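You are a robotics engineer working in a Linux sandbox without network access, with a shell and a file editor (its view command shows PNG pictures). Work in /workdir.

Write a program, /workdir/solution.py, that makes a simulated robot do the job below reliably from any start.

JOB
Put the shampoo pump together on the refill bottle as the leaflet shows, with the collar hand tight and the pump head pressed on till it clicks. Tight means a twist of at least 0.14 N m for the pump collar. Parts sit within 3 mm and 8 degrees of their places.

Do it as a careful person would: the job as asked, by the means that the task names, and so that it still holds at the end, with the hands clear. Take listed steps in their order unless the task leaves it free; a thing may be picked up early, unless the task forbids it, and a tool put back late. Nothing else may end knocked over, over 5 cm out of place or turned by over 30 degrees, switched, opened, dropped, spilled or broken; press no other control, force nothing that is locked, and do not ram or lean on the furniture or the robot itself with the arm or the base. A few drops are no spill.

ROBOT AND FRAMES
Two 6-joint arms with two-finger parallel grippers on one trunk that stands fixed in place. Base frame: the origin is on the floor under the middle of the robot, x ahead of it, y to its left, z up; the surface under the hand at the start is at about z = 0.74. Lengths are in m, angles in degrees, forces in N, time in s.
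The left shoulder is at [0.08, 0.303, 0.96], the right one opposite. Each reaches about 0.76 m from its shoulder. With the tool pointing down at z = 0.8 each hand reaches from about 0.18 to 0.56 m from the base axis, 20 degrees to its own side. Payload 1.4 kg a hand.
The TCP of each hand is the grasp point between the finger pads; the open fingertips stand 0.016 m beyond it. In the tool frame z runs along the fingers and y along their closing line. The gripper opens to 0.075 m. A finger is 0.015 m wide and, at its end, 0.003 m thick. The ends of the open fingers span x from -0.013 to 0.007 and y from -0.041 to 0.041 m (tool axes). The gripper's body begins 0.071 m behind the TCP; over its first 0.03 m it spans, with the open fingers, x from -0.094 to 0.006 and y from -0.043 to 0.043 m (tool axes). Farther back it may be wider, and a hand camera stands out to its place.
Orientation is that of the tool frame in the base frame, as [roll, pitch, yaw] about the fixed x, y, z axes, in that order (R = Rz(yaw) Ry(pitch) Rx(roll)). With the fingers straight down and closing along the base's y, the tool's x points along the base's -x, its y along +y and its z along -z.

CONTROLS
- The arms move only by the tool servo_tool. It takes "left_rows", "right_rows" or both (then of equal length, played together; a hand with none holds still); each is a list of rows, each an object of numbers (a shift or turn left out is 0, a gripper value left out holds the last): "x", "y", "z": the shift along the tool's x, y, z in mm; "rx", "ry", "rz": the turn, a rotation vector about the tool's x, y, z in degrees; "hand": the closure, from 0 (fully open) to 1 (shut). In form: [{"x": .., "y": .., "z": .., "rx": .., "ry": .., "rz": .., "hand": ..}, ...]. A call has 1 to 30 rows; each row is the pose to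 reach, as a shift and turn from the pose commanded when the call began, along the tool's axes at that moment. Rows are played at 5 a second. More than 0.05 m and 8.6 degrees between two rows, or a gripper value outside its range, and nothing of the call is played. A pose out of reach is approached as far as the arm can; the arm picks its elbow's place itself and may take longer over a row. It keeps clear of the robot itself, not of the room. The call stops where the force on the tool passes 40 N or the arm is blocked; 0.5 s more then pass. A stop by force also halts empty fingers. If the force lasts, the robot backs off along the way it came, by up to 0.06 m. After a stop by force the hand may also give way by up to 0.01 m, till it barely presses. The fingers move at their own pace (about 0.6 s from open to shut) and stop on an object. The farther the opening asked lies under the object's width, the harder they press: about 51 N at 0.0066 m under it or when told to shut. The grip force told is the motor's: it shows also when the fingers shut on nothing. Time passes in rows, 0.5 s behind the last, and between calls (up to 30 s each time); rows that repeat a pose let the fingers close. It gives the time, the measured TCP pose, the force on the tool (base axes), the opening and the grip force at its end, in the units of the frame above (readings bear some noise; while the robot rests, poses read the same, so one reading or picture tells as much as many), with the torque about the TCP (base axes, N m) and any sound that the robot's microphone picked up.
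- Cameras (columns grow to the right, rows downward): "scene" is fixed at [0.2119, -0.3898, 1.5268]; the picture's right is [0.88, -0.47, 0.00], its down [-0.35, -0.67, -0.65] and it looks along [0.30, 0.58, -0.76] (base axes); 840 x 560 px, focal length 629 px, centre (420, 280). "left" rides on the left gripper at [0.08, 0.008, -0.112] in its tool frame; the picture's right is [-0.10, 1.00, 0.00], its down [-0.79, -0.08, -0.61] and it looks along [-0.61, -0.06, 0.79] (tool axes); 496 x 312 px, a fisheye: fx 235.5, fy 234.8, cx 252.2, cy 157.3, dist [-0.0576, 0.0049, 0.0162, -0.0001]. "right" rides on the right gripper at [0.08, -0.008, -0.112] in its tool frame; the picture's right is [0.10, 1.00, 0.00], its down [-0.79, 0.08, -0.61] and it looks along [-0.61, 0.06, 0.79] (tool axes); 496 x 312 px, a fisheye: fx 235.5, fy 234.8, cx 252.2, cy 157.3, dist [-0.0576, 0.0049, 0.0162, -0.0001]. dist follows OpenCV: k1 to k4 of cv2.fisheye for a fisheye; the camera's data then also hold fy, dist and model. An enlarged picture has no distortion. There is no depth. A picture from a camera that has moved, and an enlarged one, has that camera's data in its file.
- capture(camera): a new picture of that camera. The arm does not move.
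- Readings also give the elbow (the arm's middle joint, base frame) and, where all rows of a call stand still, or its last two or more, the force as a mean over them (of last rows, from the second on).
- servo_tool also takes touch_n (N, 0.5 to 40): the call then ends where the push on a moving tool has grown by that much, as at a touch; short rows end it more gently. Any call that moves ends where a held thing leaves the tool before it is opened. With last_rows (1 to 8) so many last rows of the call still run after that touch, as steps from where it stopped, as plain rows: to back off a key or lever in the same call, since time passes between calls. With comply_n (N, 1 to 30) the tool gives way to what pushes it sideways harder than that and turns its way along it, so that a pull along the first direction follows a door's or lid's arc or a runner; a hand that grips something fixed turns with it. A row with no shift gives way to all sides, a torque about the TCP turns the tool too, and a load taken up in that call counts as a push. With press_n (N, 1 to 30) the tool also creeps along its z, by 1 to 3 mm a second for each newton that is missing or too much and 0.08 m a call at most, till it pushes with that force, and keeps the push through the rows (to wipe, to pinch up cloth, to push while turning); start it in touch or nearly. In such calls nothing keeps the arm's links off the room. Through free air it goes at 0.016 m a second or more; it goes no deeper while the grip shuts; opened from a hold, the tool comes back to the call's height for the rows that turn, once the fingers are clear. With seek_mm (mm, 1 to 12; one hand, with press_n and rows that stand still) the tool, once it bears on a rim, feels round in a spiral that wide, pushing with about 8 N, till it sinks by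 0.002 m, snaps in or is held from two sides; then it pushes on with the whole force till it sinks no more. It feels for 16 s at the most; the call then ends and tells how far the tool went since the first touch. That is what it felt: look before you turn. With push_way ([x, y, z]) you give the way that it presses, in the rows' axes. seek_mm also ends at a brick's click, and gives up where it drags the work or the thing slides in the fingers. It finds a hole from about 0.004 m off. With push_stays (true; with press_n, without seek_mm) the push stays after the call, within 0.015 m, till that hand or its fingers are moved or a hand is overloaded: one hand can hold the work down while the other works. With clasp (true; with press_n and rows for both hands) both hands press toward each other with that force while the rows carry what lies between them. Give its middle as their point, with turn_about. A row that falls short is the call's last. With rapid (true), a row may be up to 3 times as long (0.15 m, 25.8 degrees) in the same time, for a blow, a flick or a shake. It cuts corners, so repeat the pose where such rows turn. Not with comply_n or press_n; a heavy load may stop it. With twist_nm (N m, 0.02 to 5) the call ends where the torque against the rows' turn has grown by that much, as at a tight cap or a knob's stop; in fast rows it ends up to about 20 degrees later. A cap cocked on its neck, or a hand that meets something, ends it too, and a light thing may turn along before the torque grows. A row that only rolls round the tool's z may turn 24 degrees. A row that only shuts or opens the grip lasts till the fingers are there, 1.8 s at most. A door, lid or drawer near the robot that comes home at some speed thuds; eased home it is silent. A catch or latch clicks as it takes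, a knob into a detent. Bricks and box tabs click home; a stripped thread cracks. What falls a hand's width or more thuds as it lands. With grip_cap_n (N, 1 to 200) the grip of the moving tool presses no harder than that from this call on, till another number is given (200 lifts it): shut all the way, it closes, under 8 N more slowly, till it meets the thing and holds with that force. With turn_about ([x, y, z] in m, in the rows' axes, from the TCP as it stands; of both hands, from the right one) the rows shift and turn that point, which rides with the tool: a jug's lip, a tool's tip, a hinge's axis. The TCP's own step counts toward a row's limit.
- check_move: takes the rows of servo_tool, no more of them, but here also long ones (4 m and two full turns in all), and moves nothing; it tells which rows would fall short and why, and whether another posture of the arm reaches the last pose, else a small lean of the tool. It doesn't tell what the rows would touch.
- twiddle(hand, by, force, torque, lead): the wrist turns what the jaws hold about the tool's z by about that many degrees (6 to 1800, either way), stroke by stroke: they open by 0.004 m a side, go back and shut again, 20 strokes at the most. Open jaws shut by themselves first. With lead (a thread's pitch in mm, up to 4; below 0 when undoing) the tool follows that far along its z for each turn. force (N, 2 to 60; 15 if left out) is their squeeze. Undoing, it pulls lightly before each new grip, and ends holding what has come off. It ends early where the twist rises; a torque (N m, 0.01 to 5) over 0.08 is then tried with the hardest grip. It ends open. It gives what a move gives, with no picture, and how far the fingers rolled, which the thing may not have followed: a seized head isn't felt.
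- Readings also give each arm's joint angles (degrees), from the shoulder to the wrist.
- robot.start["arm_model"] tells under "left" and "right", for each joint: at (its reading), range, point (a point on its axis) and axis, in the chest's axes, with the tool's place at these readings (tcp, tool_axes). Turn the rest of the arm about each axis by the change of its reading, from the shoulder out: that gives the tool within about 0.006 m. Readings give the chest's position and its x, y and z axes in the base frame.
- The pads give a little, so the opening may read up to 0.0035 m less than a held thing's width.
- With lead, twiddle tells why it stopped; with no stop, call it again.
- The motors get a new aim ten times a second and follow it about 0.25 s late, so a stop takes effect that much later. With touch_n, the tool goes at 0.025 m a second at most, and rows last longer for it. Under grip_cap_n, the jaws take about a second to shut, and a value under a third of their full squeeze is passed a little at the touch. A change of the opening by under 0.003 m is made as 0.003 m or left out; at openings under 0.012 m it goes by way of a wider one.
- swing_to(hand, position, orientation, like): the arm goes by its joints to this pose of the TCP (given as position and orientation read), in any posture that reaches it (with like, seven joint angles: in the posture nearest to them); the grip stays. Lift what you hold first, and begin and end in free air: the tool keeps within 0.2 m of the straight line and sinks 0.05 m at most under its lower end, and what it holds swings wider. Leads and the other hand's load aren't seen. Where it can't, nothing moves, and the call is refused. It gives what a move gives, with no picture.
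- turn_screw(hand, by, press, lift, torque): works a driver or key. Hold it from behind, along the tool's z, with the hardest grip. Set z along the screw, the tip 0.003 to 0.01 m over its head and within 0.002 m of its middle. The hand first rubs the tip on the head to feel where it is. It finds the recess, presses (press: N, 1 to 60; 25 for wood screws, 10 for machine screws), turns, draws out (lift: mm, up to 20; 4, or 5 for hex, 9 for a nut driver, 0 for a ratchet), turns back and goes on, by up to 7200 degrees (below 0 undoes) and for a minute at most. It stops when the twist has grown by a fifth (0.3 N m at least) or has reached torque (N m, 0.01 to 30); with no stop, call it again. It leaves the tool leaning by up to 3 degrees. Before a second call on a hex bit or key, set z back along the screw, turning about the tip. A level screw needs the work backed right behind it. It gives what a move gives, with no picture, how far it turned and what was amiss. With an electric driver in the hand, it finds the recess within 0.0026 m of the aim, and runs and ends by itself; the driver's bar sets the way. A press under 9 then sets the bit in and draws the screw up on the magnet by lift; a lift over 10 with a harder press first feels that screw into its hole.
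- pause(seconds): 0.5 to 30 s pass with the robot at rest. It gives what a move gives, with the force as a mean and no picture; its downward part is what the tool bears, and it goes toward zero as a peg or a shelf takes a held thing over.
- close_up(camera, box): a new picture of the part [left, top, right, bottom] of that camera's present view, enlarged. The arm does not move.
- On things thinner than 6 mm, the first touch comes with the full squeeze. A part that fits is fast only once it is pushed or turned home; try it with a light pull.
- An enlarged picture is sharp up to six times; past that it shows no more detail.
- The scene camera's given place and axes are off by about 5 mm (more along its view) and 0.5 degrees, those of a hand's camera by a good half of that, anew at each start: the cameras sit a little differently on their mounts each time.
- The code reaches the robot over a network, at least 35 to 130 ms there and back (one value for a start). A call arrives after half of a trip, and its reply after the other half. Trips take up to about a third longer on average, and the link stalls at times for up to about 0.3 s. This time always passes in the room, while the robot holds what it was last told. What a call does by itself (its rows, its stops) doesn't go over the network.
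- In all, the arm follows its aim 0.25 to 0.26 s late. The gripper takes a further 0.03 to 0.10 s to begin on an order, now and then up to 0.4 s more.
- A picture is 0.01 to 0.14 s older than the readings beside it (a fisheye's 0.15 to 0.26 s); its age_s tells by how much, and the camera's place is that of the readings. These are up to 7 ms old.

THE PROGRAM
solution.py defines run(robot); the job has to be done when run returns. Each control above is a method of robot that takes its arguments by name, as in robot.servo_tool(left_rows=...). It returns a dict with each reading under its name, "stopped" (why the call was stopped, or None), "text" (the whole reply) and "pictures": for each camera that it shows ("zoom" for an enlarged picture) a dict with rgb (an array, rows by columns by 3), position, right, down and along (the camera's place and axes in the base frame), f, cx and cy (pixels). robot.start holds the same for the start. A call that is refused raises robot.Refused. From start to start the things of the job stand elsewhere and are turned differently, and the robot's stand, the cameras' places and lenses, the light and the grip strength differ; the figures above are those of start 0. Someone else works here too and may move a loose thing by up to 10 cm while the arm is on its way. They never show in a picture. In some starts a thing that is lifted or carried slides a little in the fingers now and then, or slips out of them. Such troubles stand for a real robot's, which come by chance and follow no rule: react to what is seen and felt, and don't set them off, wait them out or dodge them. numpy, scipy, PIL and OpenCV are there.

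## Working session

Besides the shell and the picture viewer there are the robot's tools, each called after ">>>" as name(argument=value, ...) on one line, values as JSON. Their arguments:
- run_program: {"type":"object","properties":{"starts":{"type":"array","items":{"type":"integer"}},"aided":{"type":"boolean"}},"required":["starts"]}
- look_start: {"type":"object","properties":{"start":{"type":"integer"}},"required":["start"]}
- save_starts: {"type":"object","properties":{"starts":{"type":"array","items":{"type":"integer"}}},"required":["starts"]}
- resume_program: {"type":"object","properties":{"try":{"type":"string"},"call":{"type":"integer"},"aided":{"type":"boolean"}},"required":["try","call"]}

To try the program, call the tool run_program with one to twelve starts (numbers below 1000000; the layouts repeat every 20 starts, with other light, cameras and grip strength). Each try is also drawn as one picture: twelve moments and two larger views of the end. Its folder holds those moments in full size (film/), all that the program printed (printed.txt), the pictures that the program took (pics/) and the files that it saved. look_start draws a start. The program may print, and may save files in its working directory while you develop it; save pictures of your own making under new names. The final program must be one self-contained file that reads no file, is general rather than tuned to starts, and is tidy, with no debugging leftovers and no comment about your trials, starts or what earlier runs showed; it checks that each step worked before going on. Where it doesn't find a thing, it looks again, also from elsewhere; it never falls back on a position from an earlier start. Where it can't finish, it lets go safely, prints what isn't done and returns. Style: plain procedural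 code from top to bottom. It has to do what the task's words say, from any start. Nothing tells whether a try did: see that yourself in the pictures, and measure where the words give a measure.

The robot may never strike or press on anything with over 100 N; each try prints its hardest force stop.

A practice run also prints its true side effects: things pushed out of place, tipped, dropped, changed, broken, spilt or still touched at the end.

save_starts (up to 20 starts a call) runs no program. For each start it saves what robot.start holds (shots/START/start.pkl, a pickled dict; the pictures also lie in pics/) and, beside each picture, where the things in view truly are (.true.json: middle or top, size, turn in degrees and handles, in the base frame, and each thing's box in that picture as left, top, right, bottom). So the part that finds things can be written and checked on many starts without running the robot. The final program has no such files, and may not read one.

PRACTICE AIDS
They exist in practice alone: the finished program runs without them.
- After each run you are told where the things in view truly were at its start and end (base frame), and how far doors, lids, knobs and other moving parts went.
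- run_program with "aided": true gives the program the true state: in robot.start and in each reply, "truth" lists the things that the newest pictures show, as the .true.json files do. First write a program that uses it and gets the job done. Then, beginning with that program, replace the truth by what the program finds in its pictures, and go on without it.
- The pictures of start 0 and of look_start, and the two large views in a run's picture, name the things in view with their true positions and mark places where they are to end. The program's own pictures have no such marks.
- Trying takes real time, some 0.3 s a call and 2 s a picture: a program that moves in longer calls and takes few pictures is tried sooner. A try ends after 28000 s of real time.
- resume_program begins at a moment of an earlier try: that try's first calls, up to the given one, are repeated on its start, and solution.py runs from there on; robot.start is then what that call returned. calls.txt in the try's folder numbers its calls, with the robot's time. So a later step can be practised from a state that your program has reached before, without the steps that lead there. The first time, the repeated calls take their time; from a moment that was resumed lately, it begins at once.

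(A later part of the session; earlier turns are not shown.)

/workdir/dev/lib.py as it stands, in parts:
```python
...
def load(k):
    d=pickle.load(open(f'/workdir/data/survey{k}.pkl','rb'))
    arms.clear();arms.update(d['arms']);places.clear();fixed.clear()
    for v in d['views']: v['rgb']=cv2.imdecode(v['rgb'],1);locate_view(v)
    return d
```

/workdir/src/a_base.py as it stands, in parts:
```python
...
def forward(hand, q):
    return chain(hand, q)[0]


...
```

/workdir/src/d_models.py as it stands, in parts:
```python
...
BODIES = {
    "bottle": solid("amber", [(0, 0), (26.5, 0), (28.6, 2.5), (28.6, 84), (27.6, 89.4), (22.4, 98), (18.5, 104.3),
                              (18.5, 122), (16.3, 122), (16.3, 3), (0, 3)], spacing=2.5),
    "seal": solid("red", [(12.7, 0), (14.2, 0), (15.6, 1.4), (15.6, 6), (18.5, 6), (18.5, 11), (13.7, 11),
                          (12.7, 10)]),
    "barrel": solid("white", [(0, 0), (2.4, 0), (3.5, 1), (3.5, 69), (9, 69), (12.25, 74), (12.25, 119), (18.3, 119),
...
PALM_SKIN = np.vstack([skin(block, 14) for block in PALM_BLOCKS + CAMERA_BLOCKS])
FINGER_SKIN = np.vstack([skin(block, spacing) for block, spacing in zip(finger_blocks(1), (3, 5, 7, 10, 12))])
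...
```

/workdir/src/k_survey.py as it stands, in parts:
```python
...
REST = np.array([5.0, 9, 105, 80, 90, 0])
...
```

```bash
cd /workdir; cat src/h_calib.py src/i_find.py src/k_survey.py
```

```text
# ---------------------------------------------------------------- calibrating the arms by their own pictures

def fit_mount(robot, hand):
    """Correct the camera's place on the gripper by where it sees the two fingertips."""
    T, half = tool(hand), arms[hand]["opening"] / 2
    views = [close_up(robot, hand, at(T, [0, side * half, 2]), 24) for side in (-1, 1)]
    for view in views:
        view.update(hands=[], doubt=np.array([4, 4, 6, 0.01, 0.01, 0.01]))
    dump(hand + "_tips.pkl", (views, T, half))  # DEBUG
    guesses = {side: (FINGERTIPS[side], T @ shift(y=side * half), T, np.full(6, 0.01)) for side in (-1, 1)}
    _, support, cameras = fit(views, guesses, reaches=(7, 7, 5, 3, 2, 1.4, 1, 1))
    log("mount", hand, support, gap(T @ arms[hand]["mount"], cameras[views[0]["stand"]]))  # DEBUG
    seen = min(share or 0 for share in support.values()) > 0.2
    if seen:
        arms[hand]["mount"] = inv(T) @ cameras[views[0]["stand"]]
    return seen


def features(lens, grey, mask):
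    """Rays to the distinctive spots of a fisheye picture, and their descriptors."""
    large = cv2.resize(grey, None, fx=2, fy=2, interpolation=cv2.INTER_CUBIC)
    spots, marks = cv2.SIFT_create(1200, contrastThreshold=0.02).detectAndCompute(large, mask)
    flat = (np.array([spot.pt for spot in spots]) + 0.25) / 2 - 0.5 - [lens["cx"], lens["cy"]]
    flat /= [lens["f"], lens["fy"]]
    angles = np.linspace(0, 1.4, 300)
    angle = np.interp(norm(flat), bent(lens, angles), angles)
    return np.c_[unit(flat) * np.sin(angle)[:, None], np.cos(angle)], np.sqrt(marks / marks.sum(1, keepdims=True))


def tracks(shots):
    """Spots that three or more pictures share: for each sighting its picture, its spot and its ray."""
    masks = {}
    for hand in SIDE:
        own_body = np.percentile([shot["grey"] for shot in shots if shot["hand"] == hand], 85, axis=0) < 110
        masks[hand] = cv2.resize(1 - cv2.dilate(own_body.astype(np.uint8), np.ones((7, 7))), None, fx=2, fy=2)
    found = [features(arms[shot["hand"]]["lens"], shot["grey"], masks[shot["hand"]]) for shot in shots]
    first = np.cumsum([0] + [len(rays) for rays, _ in found])
    links = []
    for i, j in itertools.combinations(range(len(shots)), 2):
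        alike = found[i][1] @ found[j][1].T
        best, (second, top) = alike.argmax(1), np.partition(alike, -2, axis=1)[:, -2:].T
        own = np.flatnonzero((alike.argmax(0)[best] == np.arange(len(best))) & (1 - top < 0.55 * (1 - second)))
        if len(own) >= 15:
            a, b = found[i][0][own], found[j][0][best[own]]
            _, good = cv2.findEssentialMat(a[:, :2] / a[:, 2:], b[:, :2] / b[:, 2:], np.eye(3), cv2.USAC_DEFAULT,
                                           0.999, 0.003)
            if good is not None and good.sum() >= 14:
                links.append(np.c_[first[i] + own, first[j] + best[own]][good.ravel() > 0])
    links = np.concatenate(links).T
    _, spot = connected_components(coo_matrix((np.ones(links.shape[1]), links), (first[-1],) * 2), directed=False)
    shot = np.repeat(np.arange(len(shots)), np.diff(first))
    seen = coo_matrix((np.ones(len(spot)), (spot, shot))).toarray()
    keep = ((seen.sum(1) >= 3) & (seen.max(1) == 1))[spot]
    return shot[keep], np.unique(spot[keep], return_inverse=True)[1], np.vstack([rays for rays, _ in found])[keep]


def totals(index, values):
    out = np.zeros((index.max() + 1, *values.shape[1:]))
    np.add.at(out, index, values)
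    return out


def calibrate(shots):
    """Find the joints' zero errors and the cameras' and shoulders' true places by bundle adjustment.

    Returns the spots that the pictures share, in the base frame.
    """
    shot, spot, rays = tracks(shots)
    nominal = {hand: arms[hand]["mount"] for hand in SIDE}
    own = {"left": slice(0, 18), "right": slice(18, 36)}
    doubt = np.r_[np.concatenate([[2.0] * 6 + [arms[hand]["mount doubt"]] * 3 + [0.25] * 3 + [8, 3, 2, 0.3, 0.3, 0.001]
                                  for hand in own]), np.full(6 * len(shots), 0.1)]
    x, count = np.zeros(len(doubt)), len(shots)

    def camera(i, x):
        hand = shots[i]["hand"]
        offset, mount, base = x[own[hand]].reshape(3, 6)
        arms[hand].update(offset=offset, mount=moved(nominal[hand], TIPS, mount),
                          base=moved(np.eye(4), shift(60, 300 * SIDE[hand], 960), base))
        return true_pose(hand, shots[i]["q"] + x[36 + 6 * i:42 + 6 * i]) @ arms[hand]["mount"]

    for step, scale in enumerate([0.1] * 3 + [0.03] * 3 + [0.01] * 4 + [0.004] * 4 + [0.002] * 8):
        if step in (0, 10):
            J = np.zeros((count, 6, len(x)))
            for i in range(count):
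                columns, here = own[shots[i]["hand"]], camera(i, x)
                J[i, :, columns] = np.transpose([gap(here, camera(i, x + d / 100)) * 100 for d in np.eye(len(x))[columns]])
                J[i, :, 36 + 6 * i:42 + 6 * i] = J[i, :, columns][:, :6]
            J = J.reshape(6 * count, -1)
        cameras = np.array([camera(i, x) for i in range(count)])
        eye, ray = cameras[shot, :3, 3], np.einsum("nij,nj->ni", cameras[shot, :3, :3], rays)
        if step == 0:
            flat = np.eye(3) - ray[:, :, None] * ray[:, None]
            spots = np.linalg.solve(totals(spot, flat + 1e-6 * np.eye(3)), totals(spot, flat @ eye[..., None]))[..., 0]
            depth = (totals(spot, ((spots[spot] - eye) * ray).sum(1)) / np.bincount(spot))[spot]
            depth = np.where(depth > 100, np.clip(depth, 200, 3000), 1500)
            spots = totals(spot, eye + ray * depth[:, None]) / np.bincount(spot)[:, None]
        way = unit(spots[spot] - eye)
        root = 2 / np.sqrt(scale ** 2 + norm(way - ray) ** 2)[:, None, None]
        miss = root * (way - ray)[..., None]
        by_spot = root * (np.eye(3) - way[:, :, None] * way[:, None]) / norm(spots[spot] - eye)[:, None, None]
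        by_camera = np.concatenate([-by_spot, root * RAD * np.cross(np.eye(3), ray[:, None])], 2)
        loose = np.linalg.inv(totals(spot, by_spot.mT @ by_spot) + 3e-6 * np.eye(3))
        pull = totals(spot, by_spot.mT @ miss)
        both = np.zeros((count, len(spots), 6, 3))
        both[shot, spot] = by_camera.mT @ by_spot
        through, both = [m.transpose(0, 2, 1, 3).reshape(6 * count, -1) for m in (both @ loose, both)]
        firm, push = -through @ both.T, -through @ pull.ravel()
        for i in range(count):
            rows = by_camera[shot == i].reshape(-1, 6)
            firm[6 * i:6 * i + 6, 6 * i:6 * i + 6] += rows.T @ rows
            push[6 * i:6 * i + 6] += rows.T @ miss[shot == i].ravel()
        change = -np.linalg.solve(J.T @ firm @ J + np.diag(doubt ** -2.0), J.T @ push + x / doubt ** 2)
        x += change
        spots -= (loose @ (pull + (both.T @ J @ change).reshape(-1, 3, 1)))[..., 0]
    for i in range(count):
        camera(i, x)
    log("calibration", len(spots), np.bincount(shot), np.median(norm(way - ray)) * 235, x[:18], x[18:36], x[36:].std())  # DEBUG
    return spots[totals(spot, norm(way - ray)) / np.bincount(spot) < 0.003]


# ---------------------------------------------------------------- finding things

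WORKSPACE = np.array([[290.0, -430], [680, 560]])
STANDING, LYING, UPSIDE_DOWN = (0, 24), (80, 100), (156, 180)
STANCES = {"seal": [STANDING, UPSIDE_DOWN], "barrel": [(75, 105)], "ball": [(0, 0)], "spring": [STANDING, LYING],
           "piston": [STANDING, LYING], "collar": [STANDING, LYING, UPSIDE_DOWN], "head": [STANDING, LYING, UPSIDE_DOWN],
           "bottle": [(0, 0)]}


def covered(view, bodies):
    """Which pixels of a view the bodies cover, with a little to spare."""
    mask = np.zeros(view["rgb"].shape[:2], np.uint8)
    for body, T, _ in bodies:
        for piece in body["pieces"]:
            if at(inv(view["T"]) @ T, piece)[:, 2].max() > 10:
                cv2.fillConvexPoly(mask, cv2.convexHull(project(view, at(T, piece)).astype(np.int32)), 1)
    return cv2.dilate(mask, np.ones((7, 7))) > 0


def sample(view, picture, points, others):
    """The values of a picture made from a view at points in space; NaN where the view does not show them."""
    picture = np.pad(np.where(covered(view, [*view["hands"], *others]), np.nan, picture), 1, constant_values=np.nan)
    column, row = np.clip(project(view, points) + 1.5, 0, len(picture) - 1).astype(np.int32).T
    return picture[row, column]


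def presence(views, body, points, others):
    """How well the views agree that each point is filled with the body's colour, from 0 to 1."""
    total, count = np.full(len(points), np.log(0.2), np.float32), np.ones(len(points), np.float32)
    live = np.arange(len(points))
    for view in views:
        like = likeness(body["colour"], view["rgb"], view["table"])
        if body["wiry"] or body["colour"] == "grey":
            size = int(5 * view["f"] / norm(points[len(points) // 2] - view["T"][:3, 3])) + 2
            like = cv2.morphologyEx(like, cv2.MORPH_CLOSE, np.ones((size, size)))
        values = sample(view, np.log(0.08 + cv2.blur(like, (3, 3))), points[live], others)
        total[live] += np.nan_to_num(values)
        count[live] += np.isfinite(values)
        live = live[(count[live] < 6) | (total[live] > count[live] * np.log(0.12))]
    return np.exp(total / count)


def find_boards(views):
    """Enter the two boards in places: pale rectangles in a plan of the table that is made from all the views."""
    cell = 2.5
    grid = np.mgrid[tuple(slice(a, b, cell) for a, b in zip(*WORKSPACE))]
    points = np.c_[grid.reshape(2, -1).T, np.full(grid[0].size, TABLE + 5)]
    layers = [sample(view, (tones(cv2.blur(view["rgb"], (3, 3))) - view["table"]) @ [-5, -3.2, 1], points, around())
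              for view in views]
    plan = np.nanmedian([*layers, np.zeros(len(points))], 0).reshape(grid[0].shape).clip(-0.3, 0.5)
    yaws, scores = np.arange(-134, -45, 1.5), []
    for yaw in yaws:
        score = 0
        for side, (length, away) in enumerate([(75, 82), (82, 75)] * 2):
            u, v, _ = at(rz(-yaw - 90 * side), np.mgrid[-48:49, -48:49, :1].reshape(3, -1).T * cell).T
            step = (abs(v) < length) * (away - u) * np.exp(-((away - u) / 6) ** 2)
            score += np.sqrt(cv2.filter2D(plan, -1, step.reshape(97, 97) / abs(step).sum()).clip(0))
        scores.append(score)
    scores, found = np.array(scores), []
    for _ in BOARDS:
        k, i, j = np.unravel_index(scores.argmax(), scores.shape)
        found.append(shift(*grid[:, i, j], TABLE) @ rz(yaws[k]))
        log("  board", found[-1], yaws[k], scores.max())  # DEBUG
        scores[:, norm(np.moveaxis(grid, 0, -1) - grid[:, i, j]) < 150] = 0
    log("  next", scores.max())  # DEBUG
    for name, T in zip(BOARDS, sorted(found, key=lambda T: -T[1, 3])):
        poses, _, _ = fit(best_views(views, name, T, 12), {name: guess(name, T, (4, 1, 0.01, 2))}, around())
        places[name] = poses[name]


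def probes(body, inner, outer, count=140):
    """Points near the body's surface, at signed distances between inner and outer."""
    corners = np.vstack(body["pieces"])
    points = np.random.default_rng(0).uniform(corners.min(0) - outer - 1, corners.max(0) + outer + 1, (20000, 3))
    d = distance(body, points)
    return points[(d > inner) & (d < outer)][:count]


def candidates(views, name, others, region):
    """For each way in which a thing may rest, the poses that best fill the space that has its colour, with scores."""
    body, rng = LOOKS[name], np.random.default_rng(0)
    cell, top = {"bottle": (5, 870), "ball": (2.5, 768)}.get(name, (3, 806))
    low = np.r_[region[0], TABLE - 4]
    grid = np.mgrid[tuple(slice(a, b, cell) for a, b in zip(low, [*region[1], top]))].astype(np.float32)
    points = grid.reshape(3, -1).T
    volume = presence(views, body, points, others)
    odds = np.maximum(volume.astype(float) - 0.2, 1e-3) ** 3
    volume = np.pad(volume.reshape(grid.shape[1:]), 1)
    inside, outside = probes(body, -2, -0.4) - body["middle"], probes(body, 3, 7) - body["middle"]
    hull = np.vstack(BODIES[name]["pieces"])
    hull = hull[ConvexHull(hull).vertices] - body["middle"]
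    weights = np.r_[np.full(len(inside), 1 / len(inside)), np.full(len(outside), -0.8 / len(outside))]

    def rested(angles, p):
        R = Rotation.from_euler("zyz", angles, degrees=True).as_matrix()
        below = (R[:, 2] @ hull.T).min(1)
        p[:, 2] = np.clip(p[:, 2] + below, TABLE - 3, TABLE + (0 if name == "bottle" else 9)) - below
        index = (np.vstack([inside, outside]) @ R.mT + (p[:, None] - low)) / cell + 1
        return angles, p, map_coordinates(volume, index.transpose(2, 0, 1), order=1) @ weights

    found = []
    for least, most in STANCES[name]:
        limits = np.array([[-999, least, -999], [999, most, 999]])
        angles = rng.uniform(*limits, (1500, 3))
        p = points[rng.choice(len(points), len(angles), p=odds / odds.sum())] - Rotation.from_euler(
            "zyz", angles, degrees=True).apply(inside[rng.integers(len(inside), size=len(angles))])
        angles, p, score = rested(angles, p)
        for size in np.geomspace(1, 0.1, 30):
            turns = rng.normal(size=p.shape) * size * min(700 / body["radius"], 25)
            trial = rested(np.clip(angles + turns, *limits), p + rng.normal(size=p.shape) * size * (2 + body["radius"] / 8))
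            better = trial[2] > score
            angles[better], p[better], score[better] = (values[better] for values in trial)
            keep = np.argsort(-score)[:max(int(0.88 * len(score)), 120)]
            angles, p, score = angles[keep], p[keep], score[keep]
        best = []
        for (spin, tilt, yaw), middle, value in zip(angles, p, score):
            T = shift(*middle) @ rz(yaw) @ ry(tilt) @ rz(spin) @ shift(*-body["middle"])
            if len(best) < 2 and all(apart(name, T, other) > body["radius"] for other, _ in best):
                best.append((T, value))
        found += best
    return [(T, value) for T, value in found if value > 0.75 * max(value for _, value in found)]


def apart(name, A, B):
    """How far two poses of a thing differ, leaving out what its symmetry hides."""
    body = BODIES[name]
    if name == "ball":
        return norm(at(A, body["middle"]) - at(B, body["middle"]))
    ends = body["middle"] + body["radius"] * np.array([UP, -UP] + [[1, 0, 0]] * (name == "head"))
    turned = norm(at(A, ends[::-1]) - at(B, ends)).max() if name == "spring" else np.inf
    return min(norm(at(A, ends) - at(B, ends)).max(), turned)


def around(*skipped):
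    """The bodies that stand about, with their poses, leaving out the named ones."""
    return [(BODIES[name], T, 1.0) for name, T in places.items() if name not in skipped] + list(fixed.values())


def best_views(views, name, T, count):
    """The views that show most of a thing, and largest."""
    worth = []
    for view in views:
        points = visible_edges(view, LOOKS[name], T, [*view["hands"], *around(name)])[0]
        worth.append(len(points) * min(view["f"], 500) / norm(T[:3, 3] - view["T"][:3, 3]) ** 1.5)
    return [views[i] for i in np.argsort(worth)[::-1][:count] if worth[i]]


def guess(name, T, doubt):
    """A guess for fit that may be off by so many mm and degrees, across and along the vertical."""
    across, high, tilt, yaw = doubt
    frame = shift(*at(T, LOOKS[name]["middle"]))
    return LOOKS[name], T, frame, np.array([across, across, high, tilt, tilt, yaw], float)


def find(views, name, region=WORKSPACE):
    """Search the views for a thing. Returns its pose, or None."""
    others = around(name, *BOARDS) + [(POST, places[board], 1) for board in BOARDS[:1] if board in places]
    doubt = {"bottle": (5, 3, 0.3, 0.01), "ball": (4, 3, 0.01, 0.01)}.get(name, (4, 3, 12, 12))
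    results = []
    for T, score in candidates(views, name, others, region):
        poses, support, _ = fit(best_views(views, name, T, 8), {name: guess(name, T, doubt)}, around(name))
        log("  candidate", name, T, score, poses[name], support[name])  # DEBUG
        results.append(((support[name] or 0) * score, poses[name]))
    merit, T = max(results, key=lambda result: result[0], default=(0, None))
    return T if merit > 0.02 else None


def find_leaflet(spots):
    """A block that covers the leaflet, from the printed spots on its leaning face, or None."""
    spots = spots[(spots[:, 0] > 600) & (spots[:, 0] < 950) & (abs(spots[:, 1]) < 500) & (spots[:, 2] > TABLE + 15)]
    if len(spots) < 15:
        return None
    a, b, c = spots[np.random.default_rng(0).integers(len(spots), size=(3, 300))]
    normals = unit(np.cross(b - a, c - a))
    near = (abs(((spots[:, None] - a) * normals).sum(-1)) < 4) & (norm(normals) > 0.5)
    spots = spots[near[:, near.sum(0).argmax()]]
    back = np.linalg.svd(spots - spots.mean(0))[2][2]
    back *= np.sign(back[0])
    side = unit(np.cross(UP, back))
    T = pose(np.c_[back, side, np.cross(back, side)], spots.mean(0))
    width = at(inv(T), spots)[:, 1]
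    T = T @ shift(0, (width.min() + width.max()) / 2, (TABLE - T[2, 3]) / T[2, 2])
    half = max(420 - np.ptp(width) / 2, np.ptp(width) / 2) + 5
    return solid("white", blocks=[box((0, -half, 0), (60, half, 320))], spacing=50), T, 1.0


def headroom(name, T):
    """How far a thing at T is above what it would rest on."""
    points = at(T, BODIES[name]["edges"][:, 0])
    boards = [distance(LOOKS[board], at(inv(places[board]), points)).min() for board in BOARDS]
    return min(points[:, 2].min() - TABLE, *boards)


def level():
    """Tilt and lift the calibrated frame till the things rest on the table and the boards. Returns that change."""
    things, middle, x = [name for name in places if name not in BOARDS], shift(500, 50, TABLE), np.zeros(3)
    for board in BOARDS:
        places[board][2, 3] = TABLE
    levers = np.array([[1, places[name][1, 3] - 50, 500 - places[name][0, 3]] for name in things]) * [1, RAD, RAD]
    for width in (4, 2, 1, 1):
        change = moved(np.eye(4), middle, np.r_[0, 0, x, 0])
        error = np.array([headroom(name, change @ places[name]) for name in things])
        weighted = levers.T / (1 + (error / width) ** 2) ** 2
        x = np.linalg.solve(weighted @ levers + np.diag([0.02, 2, 2]), weighted @ (levers @ x - error))
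    log("level", x, dict(zip(things, error)))  # DEBUG
    for arm in arms.values():
        arm["base"] = change @ arm["base"]
    for name in things:
        places[name] = change @ places[name]
    return change


# ---------------------------------------------------------------- the first look round

# Joint angles, well above everything on the table, that show it from many sides and turn every joint.
REST = np.array([5.0, 9, 105, 80, 90, 0])
SURVEY = np.array([[-26, 33, 71, 70, 85, -62], [-13, -11, 136, 3, 75, -51], [23, -6, 134, 6, 106, -82],
                   [14, 39, 61, 79, 96, -20], [12, 29, 77, 65, 105, 50], [5, 13, 109, 20, 58, 71],
                   [-4, -22, 139, 19, 86, -1], [24, -31, 114, 73, 117, 53], [-25, 21, 106, 82, 56, 39]], float)


def wake(robot):
    for hand in SIDE:
        picture = robot.start["pictures"][hand]
        lens = {key: picture[key] for key in ("f", "fy", "cx", "cy", "dist")} | {"size": picture["rgb"].shape[:2]}
        arms[hand] = {"base": np.eye(4), "offset": np.zeros(6), "lens": lens, "holds": None,
                      "mount": inv(read_pose(robot.start, hand) @ JAWS) @ camera_pose(picture)}
    note(robot.start)
    for hand in SIDE:
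        ease(robot, hand)


def look_round(robot):
    """Take both hands through the survey poses. Returns fisheye shots for calibration and enlarged views."""
    shots, views = [], []
    for step, (left, right) in enumerate([(REST, REST), *zip(SURVEY, np.roll(SURVEY, -4, 0))]):
        follow(robot, {hand: sweep(hand, arms[hand]["q"], q) for hand, q in zip(SIDE, (left, right))})
        note(robot.pause(seconds=0.5))
        for hand, s in SIDE.items():
            rgb = robot.capture(camera=hand)["pictures"][hand]["rgb"]
            shots.append({"hand": hand, "q": arms[hand]["q"], "grey": cv2.cvtColor(rgb, cv2.COLOR_RGB2GRAY)})
            if step == 0:
                arms[hand]["table"] = np.median(tones(rgb[10:90, 150:350]), (0, 1))
                arms[hand]["mount doubt"] = 0.4 if fit_mount(robot, hand) else 3
            else:
                views += [close_up(robot, hand, [500, s * y, TABLE], 170) for y in (90, 350)]
    return shots, [view for view in views if view]
```

```bash
cd /workdir; cat build.py dev/hook.py dev/lib.py dev/s5.py dev/x_survey.py dev/all.sh
```

```text
"""build.py final | build.py [dev/experiment.py]  -> solution.py"""
import glob,sys,re
src=''.join(open(f).read() for f in sorted(glob.glob('/workdir/src/*.py')))
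if sys.argv[1:]==['final']:
    src=''.join(l for l in src.splitlines(True) if not l.rstrip().endswith('# DEBUG'))
else:
    src+='\n\n'+open('/workdir/dev/hook.py').read()
    if sys.argv[1:]: src+='\n\n'+open(sys.argv[1]).read()
    src+='\nrun=hooked(run)\n'
compile(src,'solution.py','exec')
open('/workdir/solution.py','w').write(src)
print(len(src.splitlines()),'lines')
import pickle,time,os,traceback,sys
np.set_printoptions(precision=2,suppress=True,linewidth=200,legacy='1.25')
DEV={'calls':0,'time':0,'truth':{},'first':{},'t0':time.time()}
def fmt(a):
    if isinstance(a,float): return '%.2f'%a
    if isinstance(a,dict): return '{'+', '.join(f'{k}: {fmt(v)}' for k,v in a.items())+'}'
    if isinstance(a,(list,tuple)): return '['+', '.join(map(fmt,a))+']'
    if isinstance(a,np.ndarray) and a.shape==(4,4): return '<%s z%s x%s>'%(a[:3,3].round(1),a[:3,2].round(2),a[:3,0].round(2))
    return str(a)
def log(*a):
    with open('log.txt','a') as f: f.write('%d %.0fs '%(DEV['calls'],DEV['time'])+' '.join(map(fmt,a))+'\n')
def keep_truth(r):
    t=r.get('truth')
    if t:
        for x in (t['things'] if isinstance(t,dict) and 'things' in t else t):
            if isinstance(x,dict): DEV['truth'][x['name']]=dict(x,call=DEV['calls']);DEV['first'].setdefault(x['name'],x)
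class Spy:
    def __init__(s,robot): s.robot=robot;s.start=robot.start;s.Refused=robot.Refused;keep_truth(robot.start)
    def __getattr__(s,name):
        def call(**k):
            DEV['calls']+=1
            try: r=getattr(s.robot,name)(**k)
            except s.Refused as e:
                log('REFUSED',name,str(e)[:300]);raise
            DEV['time']=r.get('time',DEV['time']);keep_truth(r);DEV['reply']={k:v for k,v in r.items() if k!='pictures'}
            return r
        return call
def dump(name,obj):
    with open(name,'wb') as f: pickle.dump(obj,f)
def hooked(f):
    def g(robot):
        try: f(Spy(robot))
        except Exception:
            log(traceback.format_exc());print(traceback.format_exc()[-400:])
        log('real',time.time()-DEV['t0'],'cpu',time.process_time())
    return g
import glob,pickle,sys,os,time
for f in sorted(glob.glob('/workdir/src/*.py')): exec(compile(open(f).read(),f,'exec'))
np.set_printoptions(precision=2,suppress=True,linewidth=200)
VERB='-v' in sys.argv
def fmt(a):
    if isinstance(a,np.ndarray) and a.shape==(4,4): return '<%s z%s>'%(a[:3,3].round(1),a[:3,2].round(2))
    if isinstance(a,dict): return '{'+', '.join(f'{k}: {fmt(v)}' for k,v in a.items())+'}'
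    return '%.2f'%a if isinstance(a,float) else str(a)
def log(*a):
    if VERB: print(*map(fmt,a))
def sheet(ims,name='/workdir/pics/v.png',cols=4,size=400):
    ims=[cv2.resize(i,(size,size),interpolation=cv2.INTER_AREA) for i in ims]
    while len(ims)%cols: ims.append(np.zeros_like(ims[0]))
    cv2.imwrite(name,np.vstack([np.hstack(ims[i:i+cols]) for i in range(0,len(ims),cols)])[...,::-1])
def dump(*a): pass
def overlay(view,things,cam=None,others=()):
    v=dict(view,T=view['T'] if cam is None else cam);im=cv2.resize(view['rgb'],None,fx=2,fy=2,interpolation=cv2.INTER_CUBIC)
    for body,T in things:
        p,t,a,free=visible_edges(v,body,T,[*view['hands'],*others,*[(b,U,0) for b,U in things if U is not T]])
        for u,f in zip(project(v,p),free): cv2.circle(im,tuple((u*2+.5).round().astype(int).tolist()),1,(0,255,0) if f else (255,255,0),-1)
    return im
NAMES={'bottle':'refill bottle','seal':'neck seal','barrel':'pump barrel','ball':'valve ball','spring':'pump spring','piston':'piston','collar':'pump collar','head':'pump head','valve board':'valve board','plunger board':'plunger board'}
def load(k):
    d=pickle.load(open(f'/workdir/data/survey{k}.pkl','rb'))
    arms.clear();arms.update(d['arms']);places.clear();fixed.clear()
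    for v in d['views']: v['rgb']=cv2.imdecode(v['rgb'],1);locate_view(v)
    return d
from lib import *
def prepare(k):
    d=load(k);V=d['views']
    for h in SIDE:
        arms[h]['table']=np.median([tones(v['rgb'][::8,::8]) for v in V if v['hand']==h],(0,1,2))
    for v in V: v['table']=table_tones(v['rgb'],arms[v['hand']]['table'])
    return d,V
if __name__=='__main__':
  for k in [int(a) for a in sys.argv[1:] if a!='-v']:
    d,V=prepare(k);t0=time.time()
    fixed['leaflet']=find_leaflet(d['spots']);find_boards(V)
    for n in ['bottle','collar','piston','seal','barrel','head','spring','ball']:
        T=find(V,n)
        if T is not None: places[n]=T
    G=level();fixed['leaflet']=find_leaflet(at(G,d['spots']))
    A=np.array([np.array(d['truth'][NAMES[n]]['centre'])*1e3 for n in places]);B=np.array([at(places[n],BODIES[n]['middle']) for n in places])
    ok=norm(A-B)<25;a=A[ok]-A[ok].mean(0);b=B[ok]-B[ok].mean(0);yaw=np.degrees(np.arctan2((a[:,0]*b[:,1]-a[:,1]*b[:,0]).sum(),(a[:,:2]*b[:,:2]).sum()))
    Gg=shift(*B[ok].mean(0)[:2])@rz(yaw)@shift(*-A[ok].mean(0)[:2]);E=at(inv(Gg),B)-A
    print(k,gap(shift(510,50,740),G@shift(510,50,740))[2:5],' | '.join('%s %d,%d,%d %d'%(n[:3],*e.round(),round(angle_between(places[n][:3,2],UP)-d['truth'][NAMES[n]]['tilt']))+(' y%d'%wrap(heading(places[n][:3,0])-yaw-d['truth'][NAMES[n]]['yaw']) if n in ('head',*BOARDS) else '') for n,e in zip(places,E)),set(NAMES)-set(places) or '','t %.1f'%(time.time()-t0),flush=True)
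    pickle.dump((dict(places),dict(arms),Gg,fixed['leaflet']),open(f'../data/found{k}.pkl','wb'))
def run(robot):
    wake(robot)
    shots,views=look_round(robot)
    import copy
    before=copy.deepcopy(arms)
    t=time.process_time()
    spots=calibrate(shots)
    log('cal time',time.process_time()-t)
    for v in views: v.pop('hands');v['rgb']=cv2.imencode('.png',v['rgb'])[1]
    dump('survey.pkl',dict(before=before,arms=arms,shots=shots,views=views,spots=spots,truth=DEV['first'],last=DEV['truth']))
export OMP_NUM_THREADS=1; python3 $1 $(seq 0 9) $2 > /tmp/a.txt 2>&1 & python3 $1 $(seq 10 19) $2 > /tmp/b.txt 2>&1; wait; cat /tmp/a.txt /tmp/b.txt > /tmp/all.txt
```

View /workdir/start0/pics/000_scene.png

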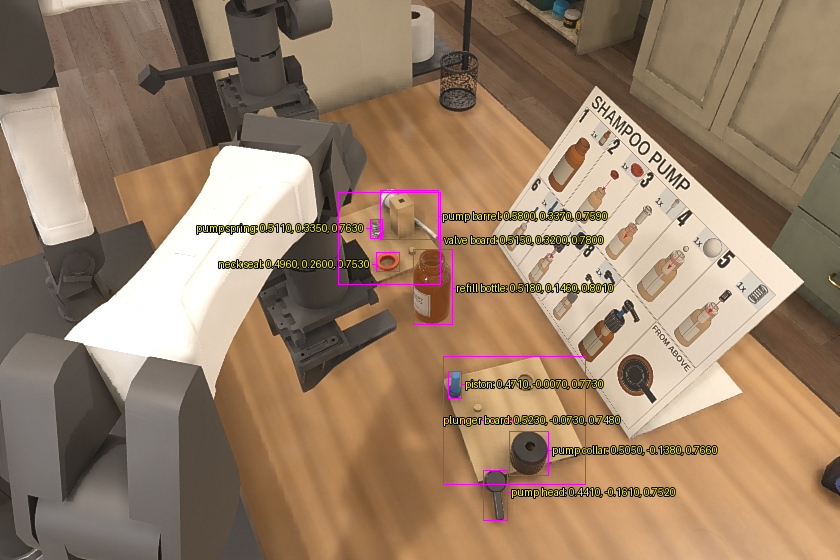

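```bash
cd /workdir; ls shots/0 shots/0/pics; python3 -c "
import json
d=json.load(open('shots/0/pics/000_scene.true.json'))
print(json.dumps(d)[:4500])"; ls runs | tail -15; ls runs/010_start10; tail -5 runs/010_start10/calls.txt; ls pics
```

```text
shots/0:
pics
start.pkl

shots/0/pics:
000_left.json
000_left.png
000_left.true.json
000_right.json
000_right.png
000_right.true.json
000_scene.json
000_scene.png
000_scene.true.json
{"time_s": 0.0, "things": [{"name": "refill bottle", "centre": [0.518, 0.146, 0.801], "size": [0.058, 0.058, 0.122], "yaw": -103.0, "tilt": 0, "foot_top_z": [0.74, 0.862], "box": [413, 249, 452, 324]}, {"name": "neck seal", "centre": [0.496, 0.26, 0.753], "size": [0.037, 0.037, 0.011], "yaw": 87.0, "tilt": 0, "foot_top_z": [0.748, 0.759], "box": [376, 252, 399, 271]}, {"name": "pump barrel", "centre": [0.58, 0.337, 0.759], "size": [0.037, 0.035, 0.131], "yaw": -163.0, "tilt": 83, "foot_top_z": [0.733, 0.784], "box": [380, 190, 438, 239]}, {"name": "pump spring", "centre": [0.511, 0.335, 0.763], "size": [0.018, 0.017, 0.03], "yaw": 21.0, "tilt": 0, "foot_top_z": [0.748, 0.778], "box": [370, 219, 382, 238]}, {"name": "piston", "centre": [0.471, -0.007, 0.773], "size": [0.018, 0.018, 0.05], "yaw": -134.0, "tilt": 0, "foot_top_z": [0.748, 0.798], "box": [448, 371, 461, 398]}, {"name": "pump collar", "centre": [0.505, -0.138, 0.766], "size": [0.046, 0.046, 0.036], "yaw": 87.0, "tilt": 0, "foot_top_z": [0.748, 0.783], "box": [509, 431, 548, 475]}, {"name": "pump head", "centre": [0.441, -0.161, 0.752], "size": [0.06, 0.028, 0.024], "yaw": -112.0, "tilt": 21, "foot_top_z": [0.729, 0.774], "box": [483, 470, 507, 520]}, {"name": "valve board", "centre": [0.515, 0.32, 0.78], "size": [0.17, 0.15, 0.08], "yaw": -90.0, "tilt": 0, "foot_top_z": [0.74, 0.82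], "box": [338, 192, 440, 284]}, {"name": "plunger board", "centre": [0.523, -0.073, 0.748], "size": [0.16, 0.15, 0.016], "yaw": -103.0, "tilt": 0, "foot_top_z": [0.74, 0.756], "box": [443, 356, 585, 484]}]}
009_start5
009_start6
009_start7
009_start8
009_start9
010_start10
010_start11
010_start12
010_start13
010_start14
010_start15
010_start16
010_start17
010_start18
010_start19
calls.txt
film
film.png
log.txt
pics
printed.txt
solution.py
78 52.3 s close_up
79 52.4 s close_up
80 52.5 s capture
81 52.5 s close_up
82 52.6 s close_up
s_ball.png
s_barrel.png
s_bottle.png
s_collar.png
s_grip.png
s_head.png
s_piston.png
s_seal.png
s_spring.png
s_tip.png
s_tips.png
sv0.png
sv1.png
sv2.png
sv3.png
sv4.png
v.png
```

View /workdir/pics/s_barrel.png

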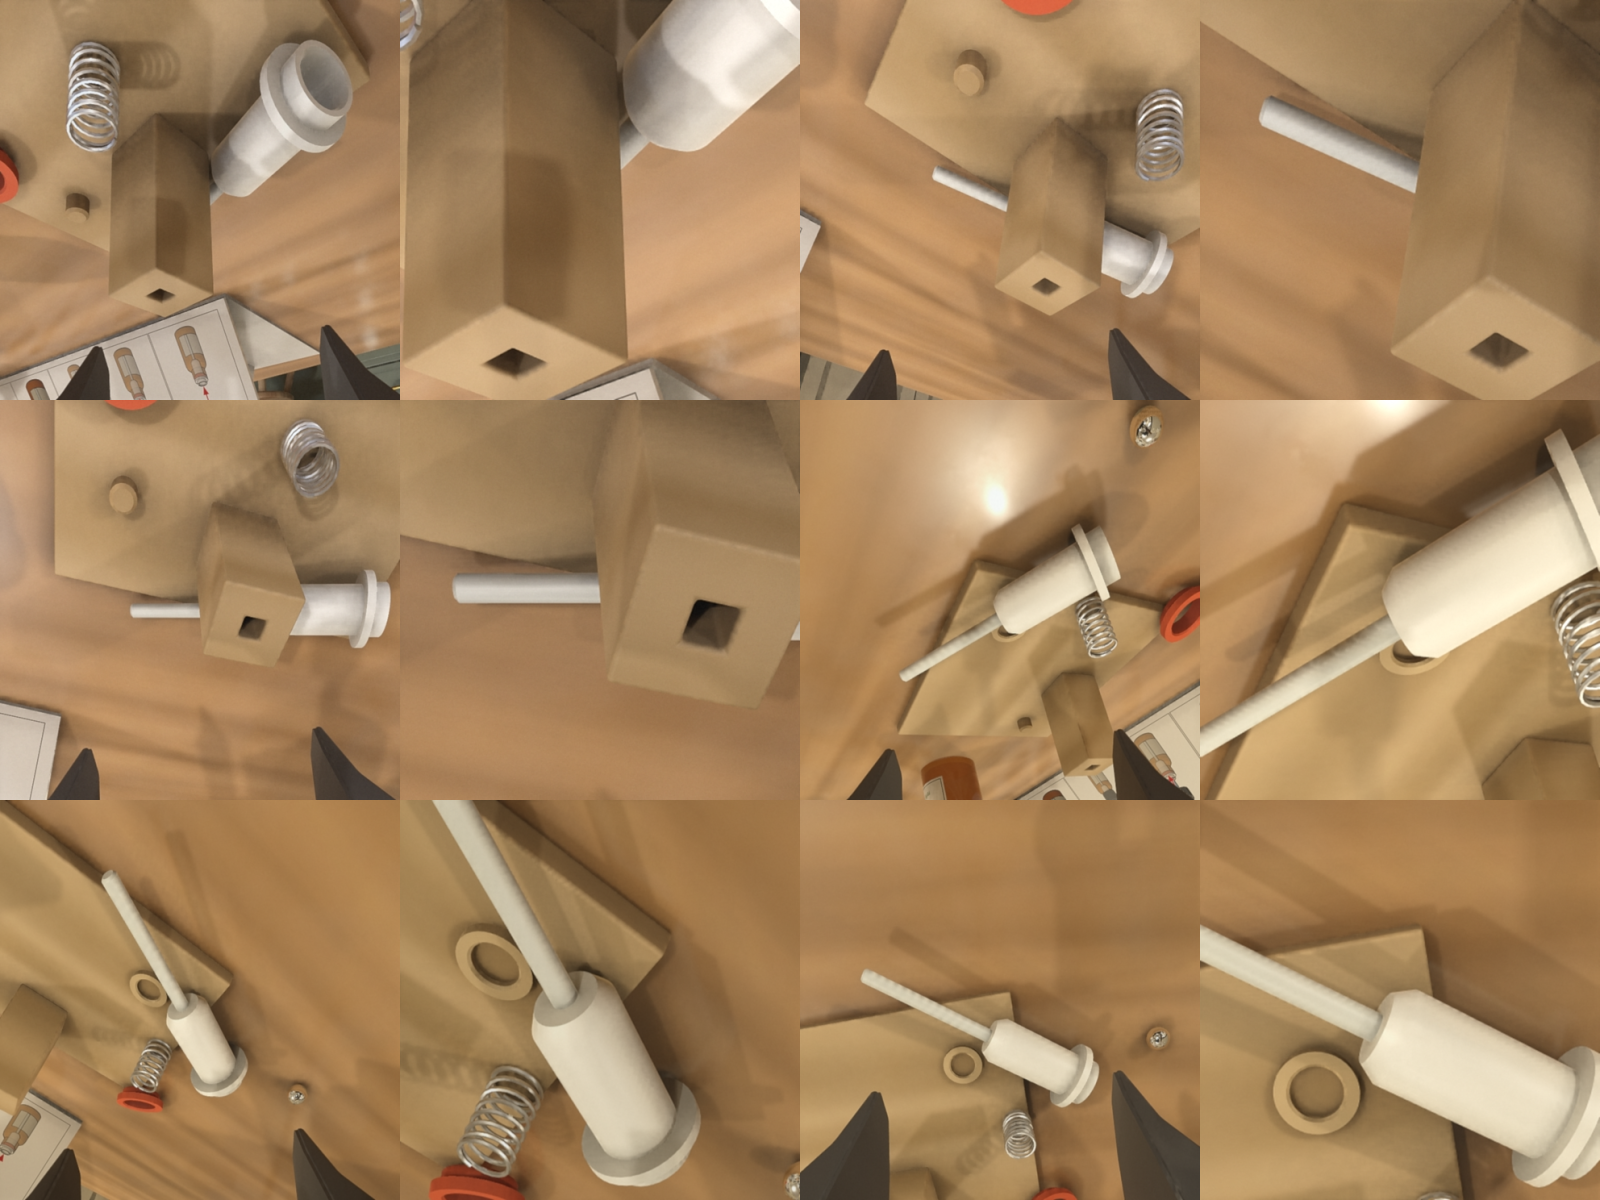

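View /workdir/pics/s_grip.png

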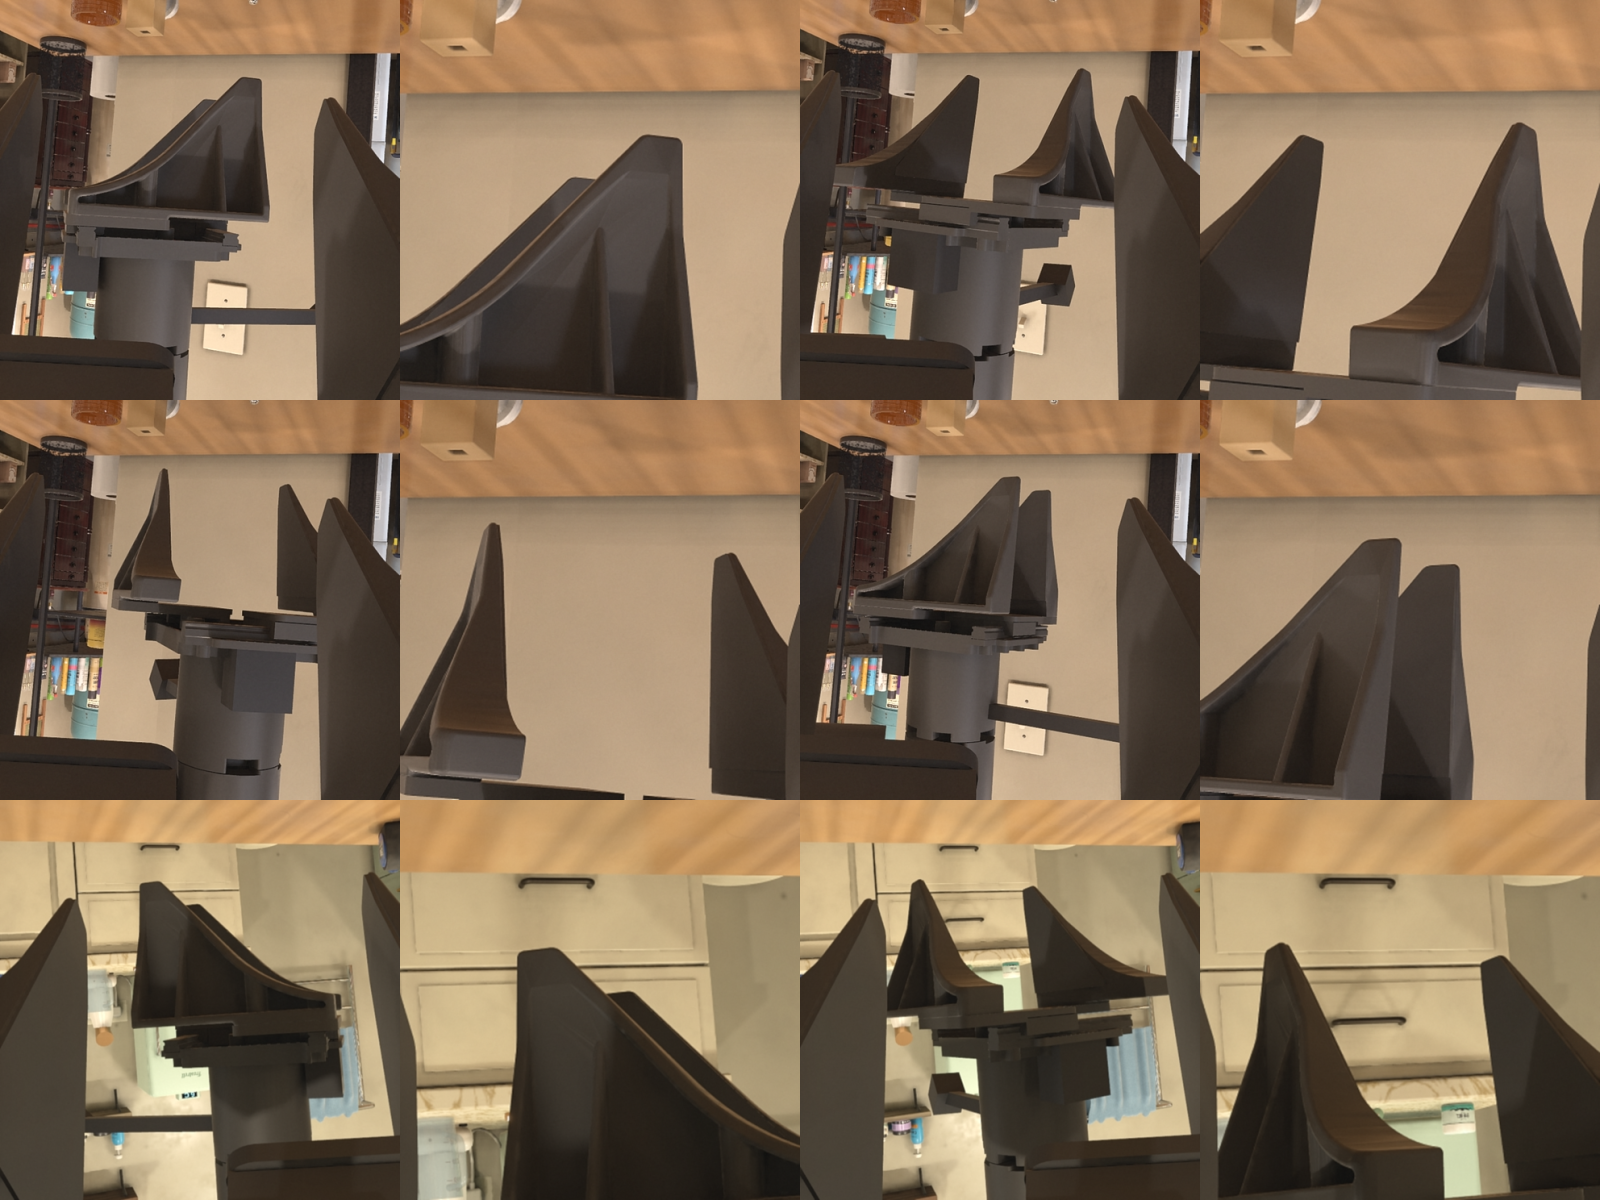

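View /workdir/pics/s_seal.png

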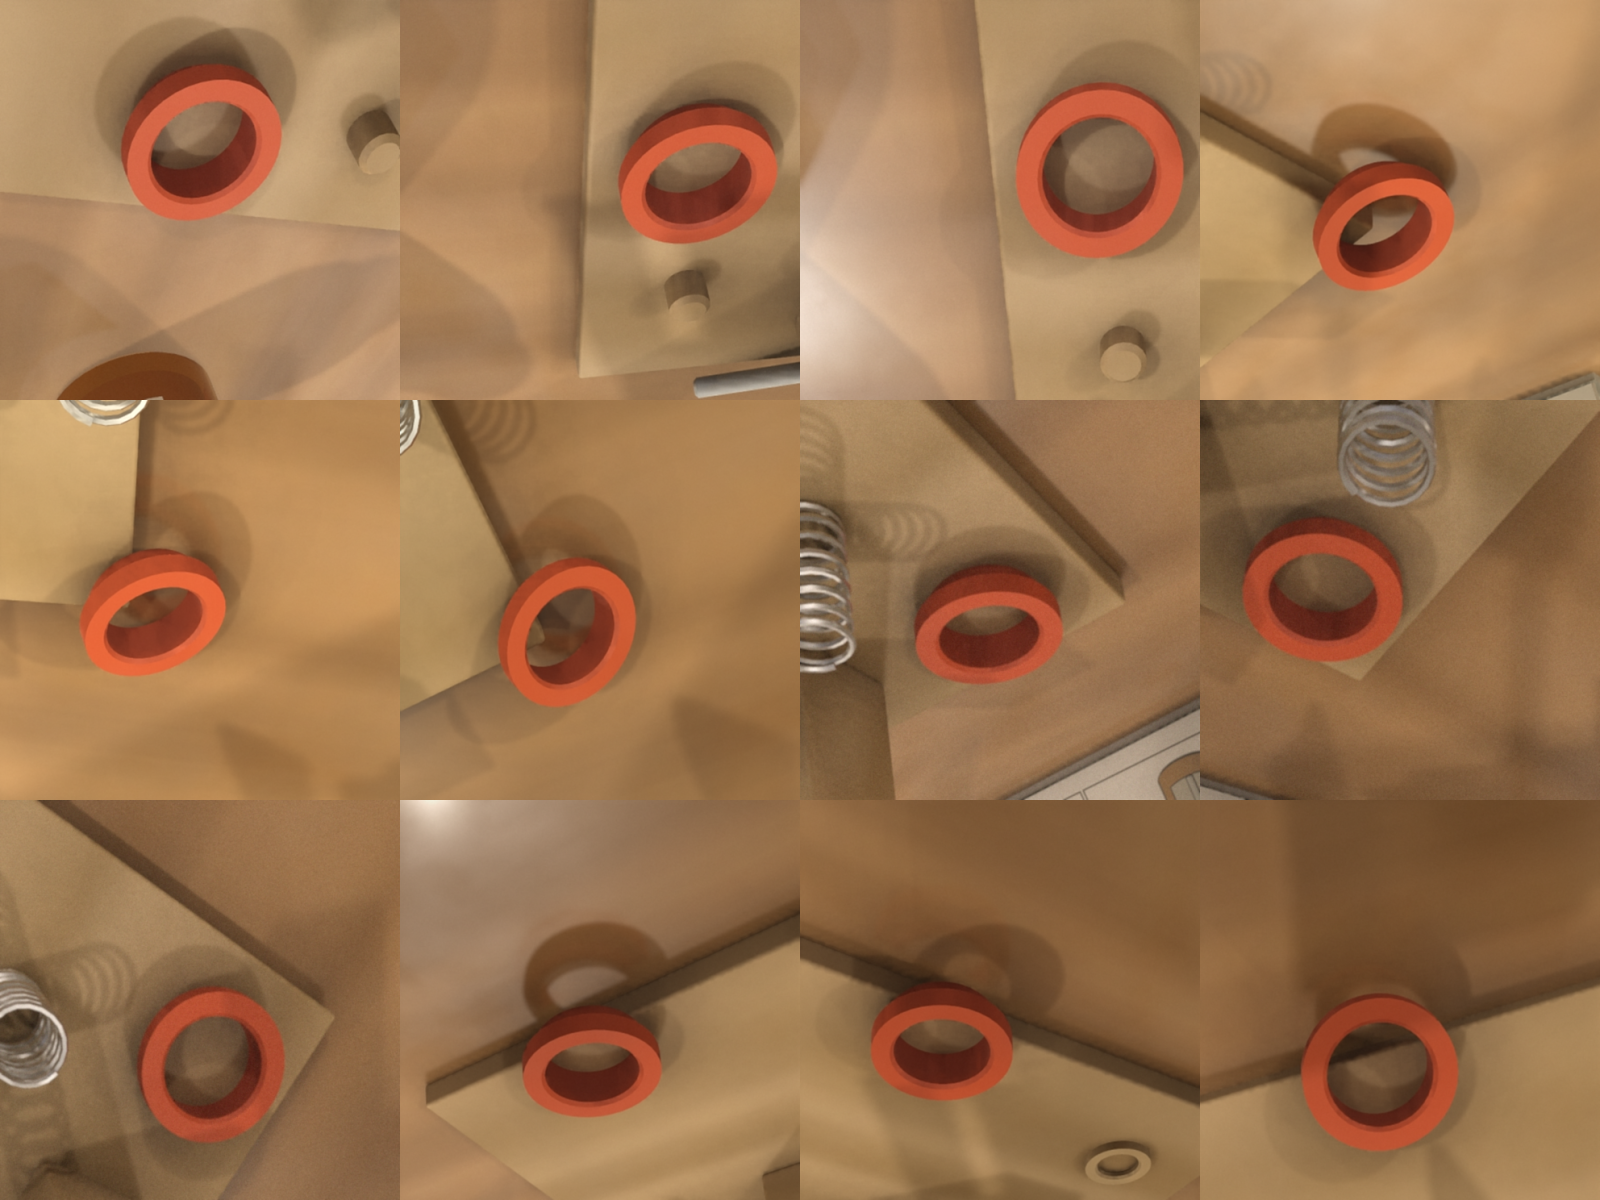

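```bash
cd /workdir/dev; cat > /tmp/c.py <<'E'
import pickle,cv2,numpy as np,json
ims=[]
for k in range(20):
    p=pickle.load(open(f'/workdir/shots/{k}/start.pkl','rb'))['pictures']['scene']
    # rectified plan view at table height
    xs=np.arange(950,100,-2.5);ys=np.arange(800,-650,-2.5)
    X,Y=np.meshgrid(xs,ys,indexing='ij');P=np.stack([X,Y,0*X+740],-1)/1000-np.array(p['position'])
    z=P@np.array(p['along']);u=P@np.array(p['right'])/z*p['f']+p['cx'];v=P@np.array(p['down'])/z*p['f']+p['cy']
    im=cv2.remap(p['rgb'],u.astype('f'),v.astype('f'),cv2.INTER_LINEAR)
    a=lambda x,y:(int((800-y)/2.5),int((950-x)/2.5))
    cv2.rectangle(im,a(680,560),a(290,-430),(0,255,0),1);cv2.circle(im,a(370,0),12,(255,0,0),1)
    cv2.putText(im,str(k),(5,25),0,.9,(255,255,0),2);ims.append(cv2.resize(im,None,fx=.8,fy=.8,interpolation=cv2.INTER_AREA))
cv2.imwrite('/workdir/pics/v.png',np.vstack([np.hstack(ims[i:i+4]) for i in range(0,20,4)])[...,::-1])
E
python3 /tmp/c.py; python3 -c "
from lib import *
print(len(PALM_SKIN),len(FINGER_SKIN),{n:len(b['edges']) for n,b in BODIES.items()})
print(forward('left',REST).round(2))"
```

```text
485 392 {'bottle': 505, 'seal': 506, 'barrel': 565, 'ball': 150, 'spring': 74, 'piston': 205, 'collar': 589, 'head': 438, 'valve board': 256, 'plunger board': 200}
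[[ -0.97   0.09  -0.24 267.96]
 [  0.08   1.     0.02 281.81]
 [  0.24   0.    -0.97 953.38]
 [  0.     0.     0.     1.  ]]
```

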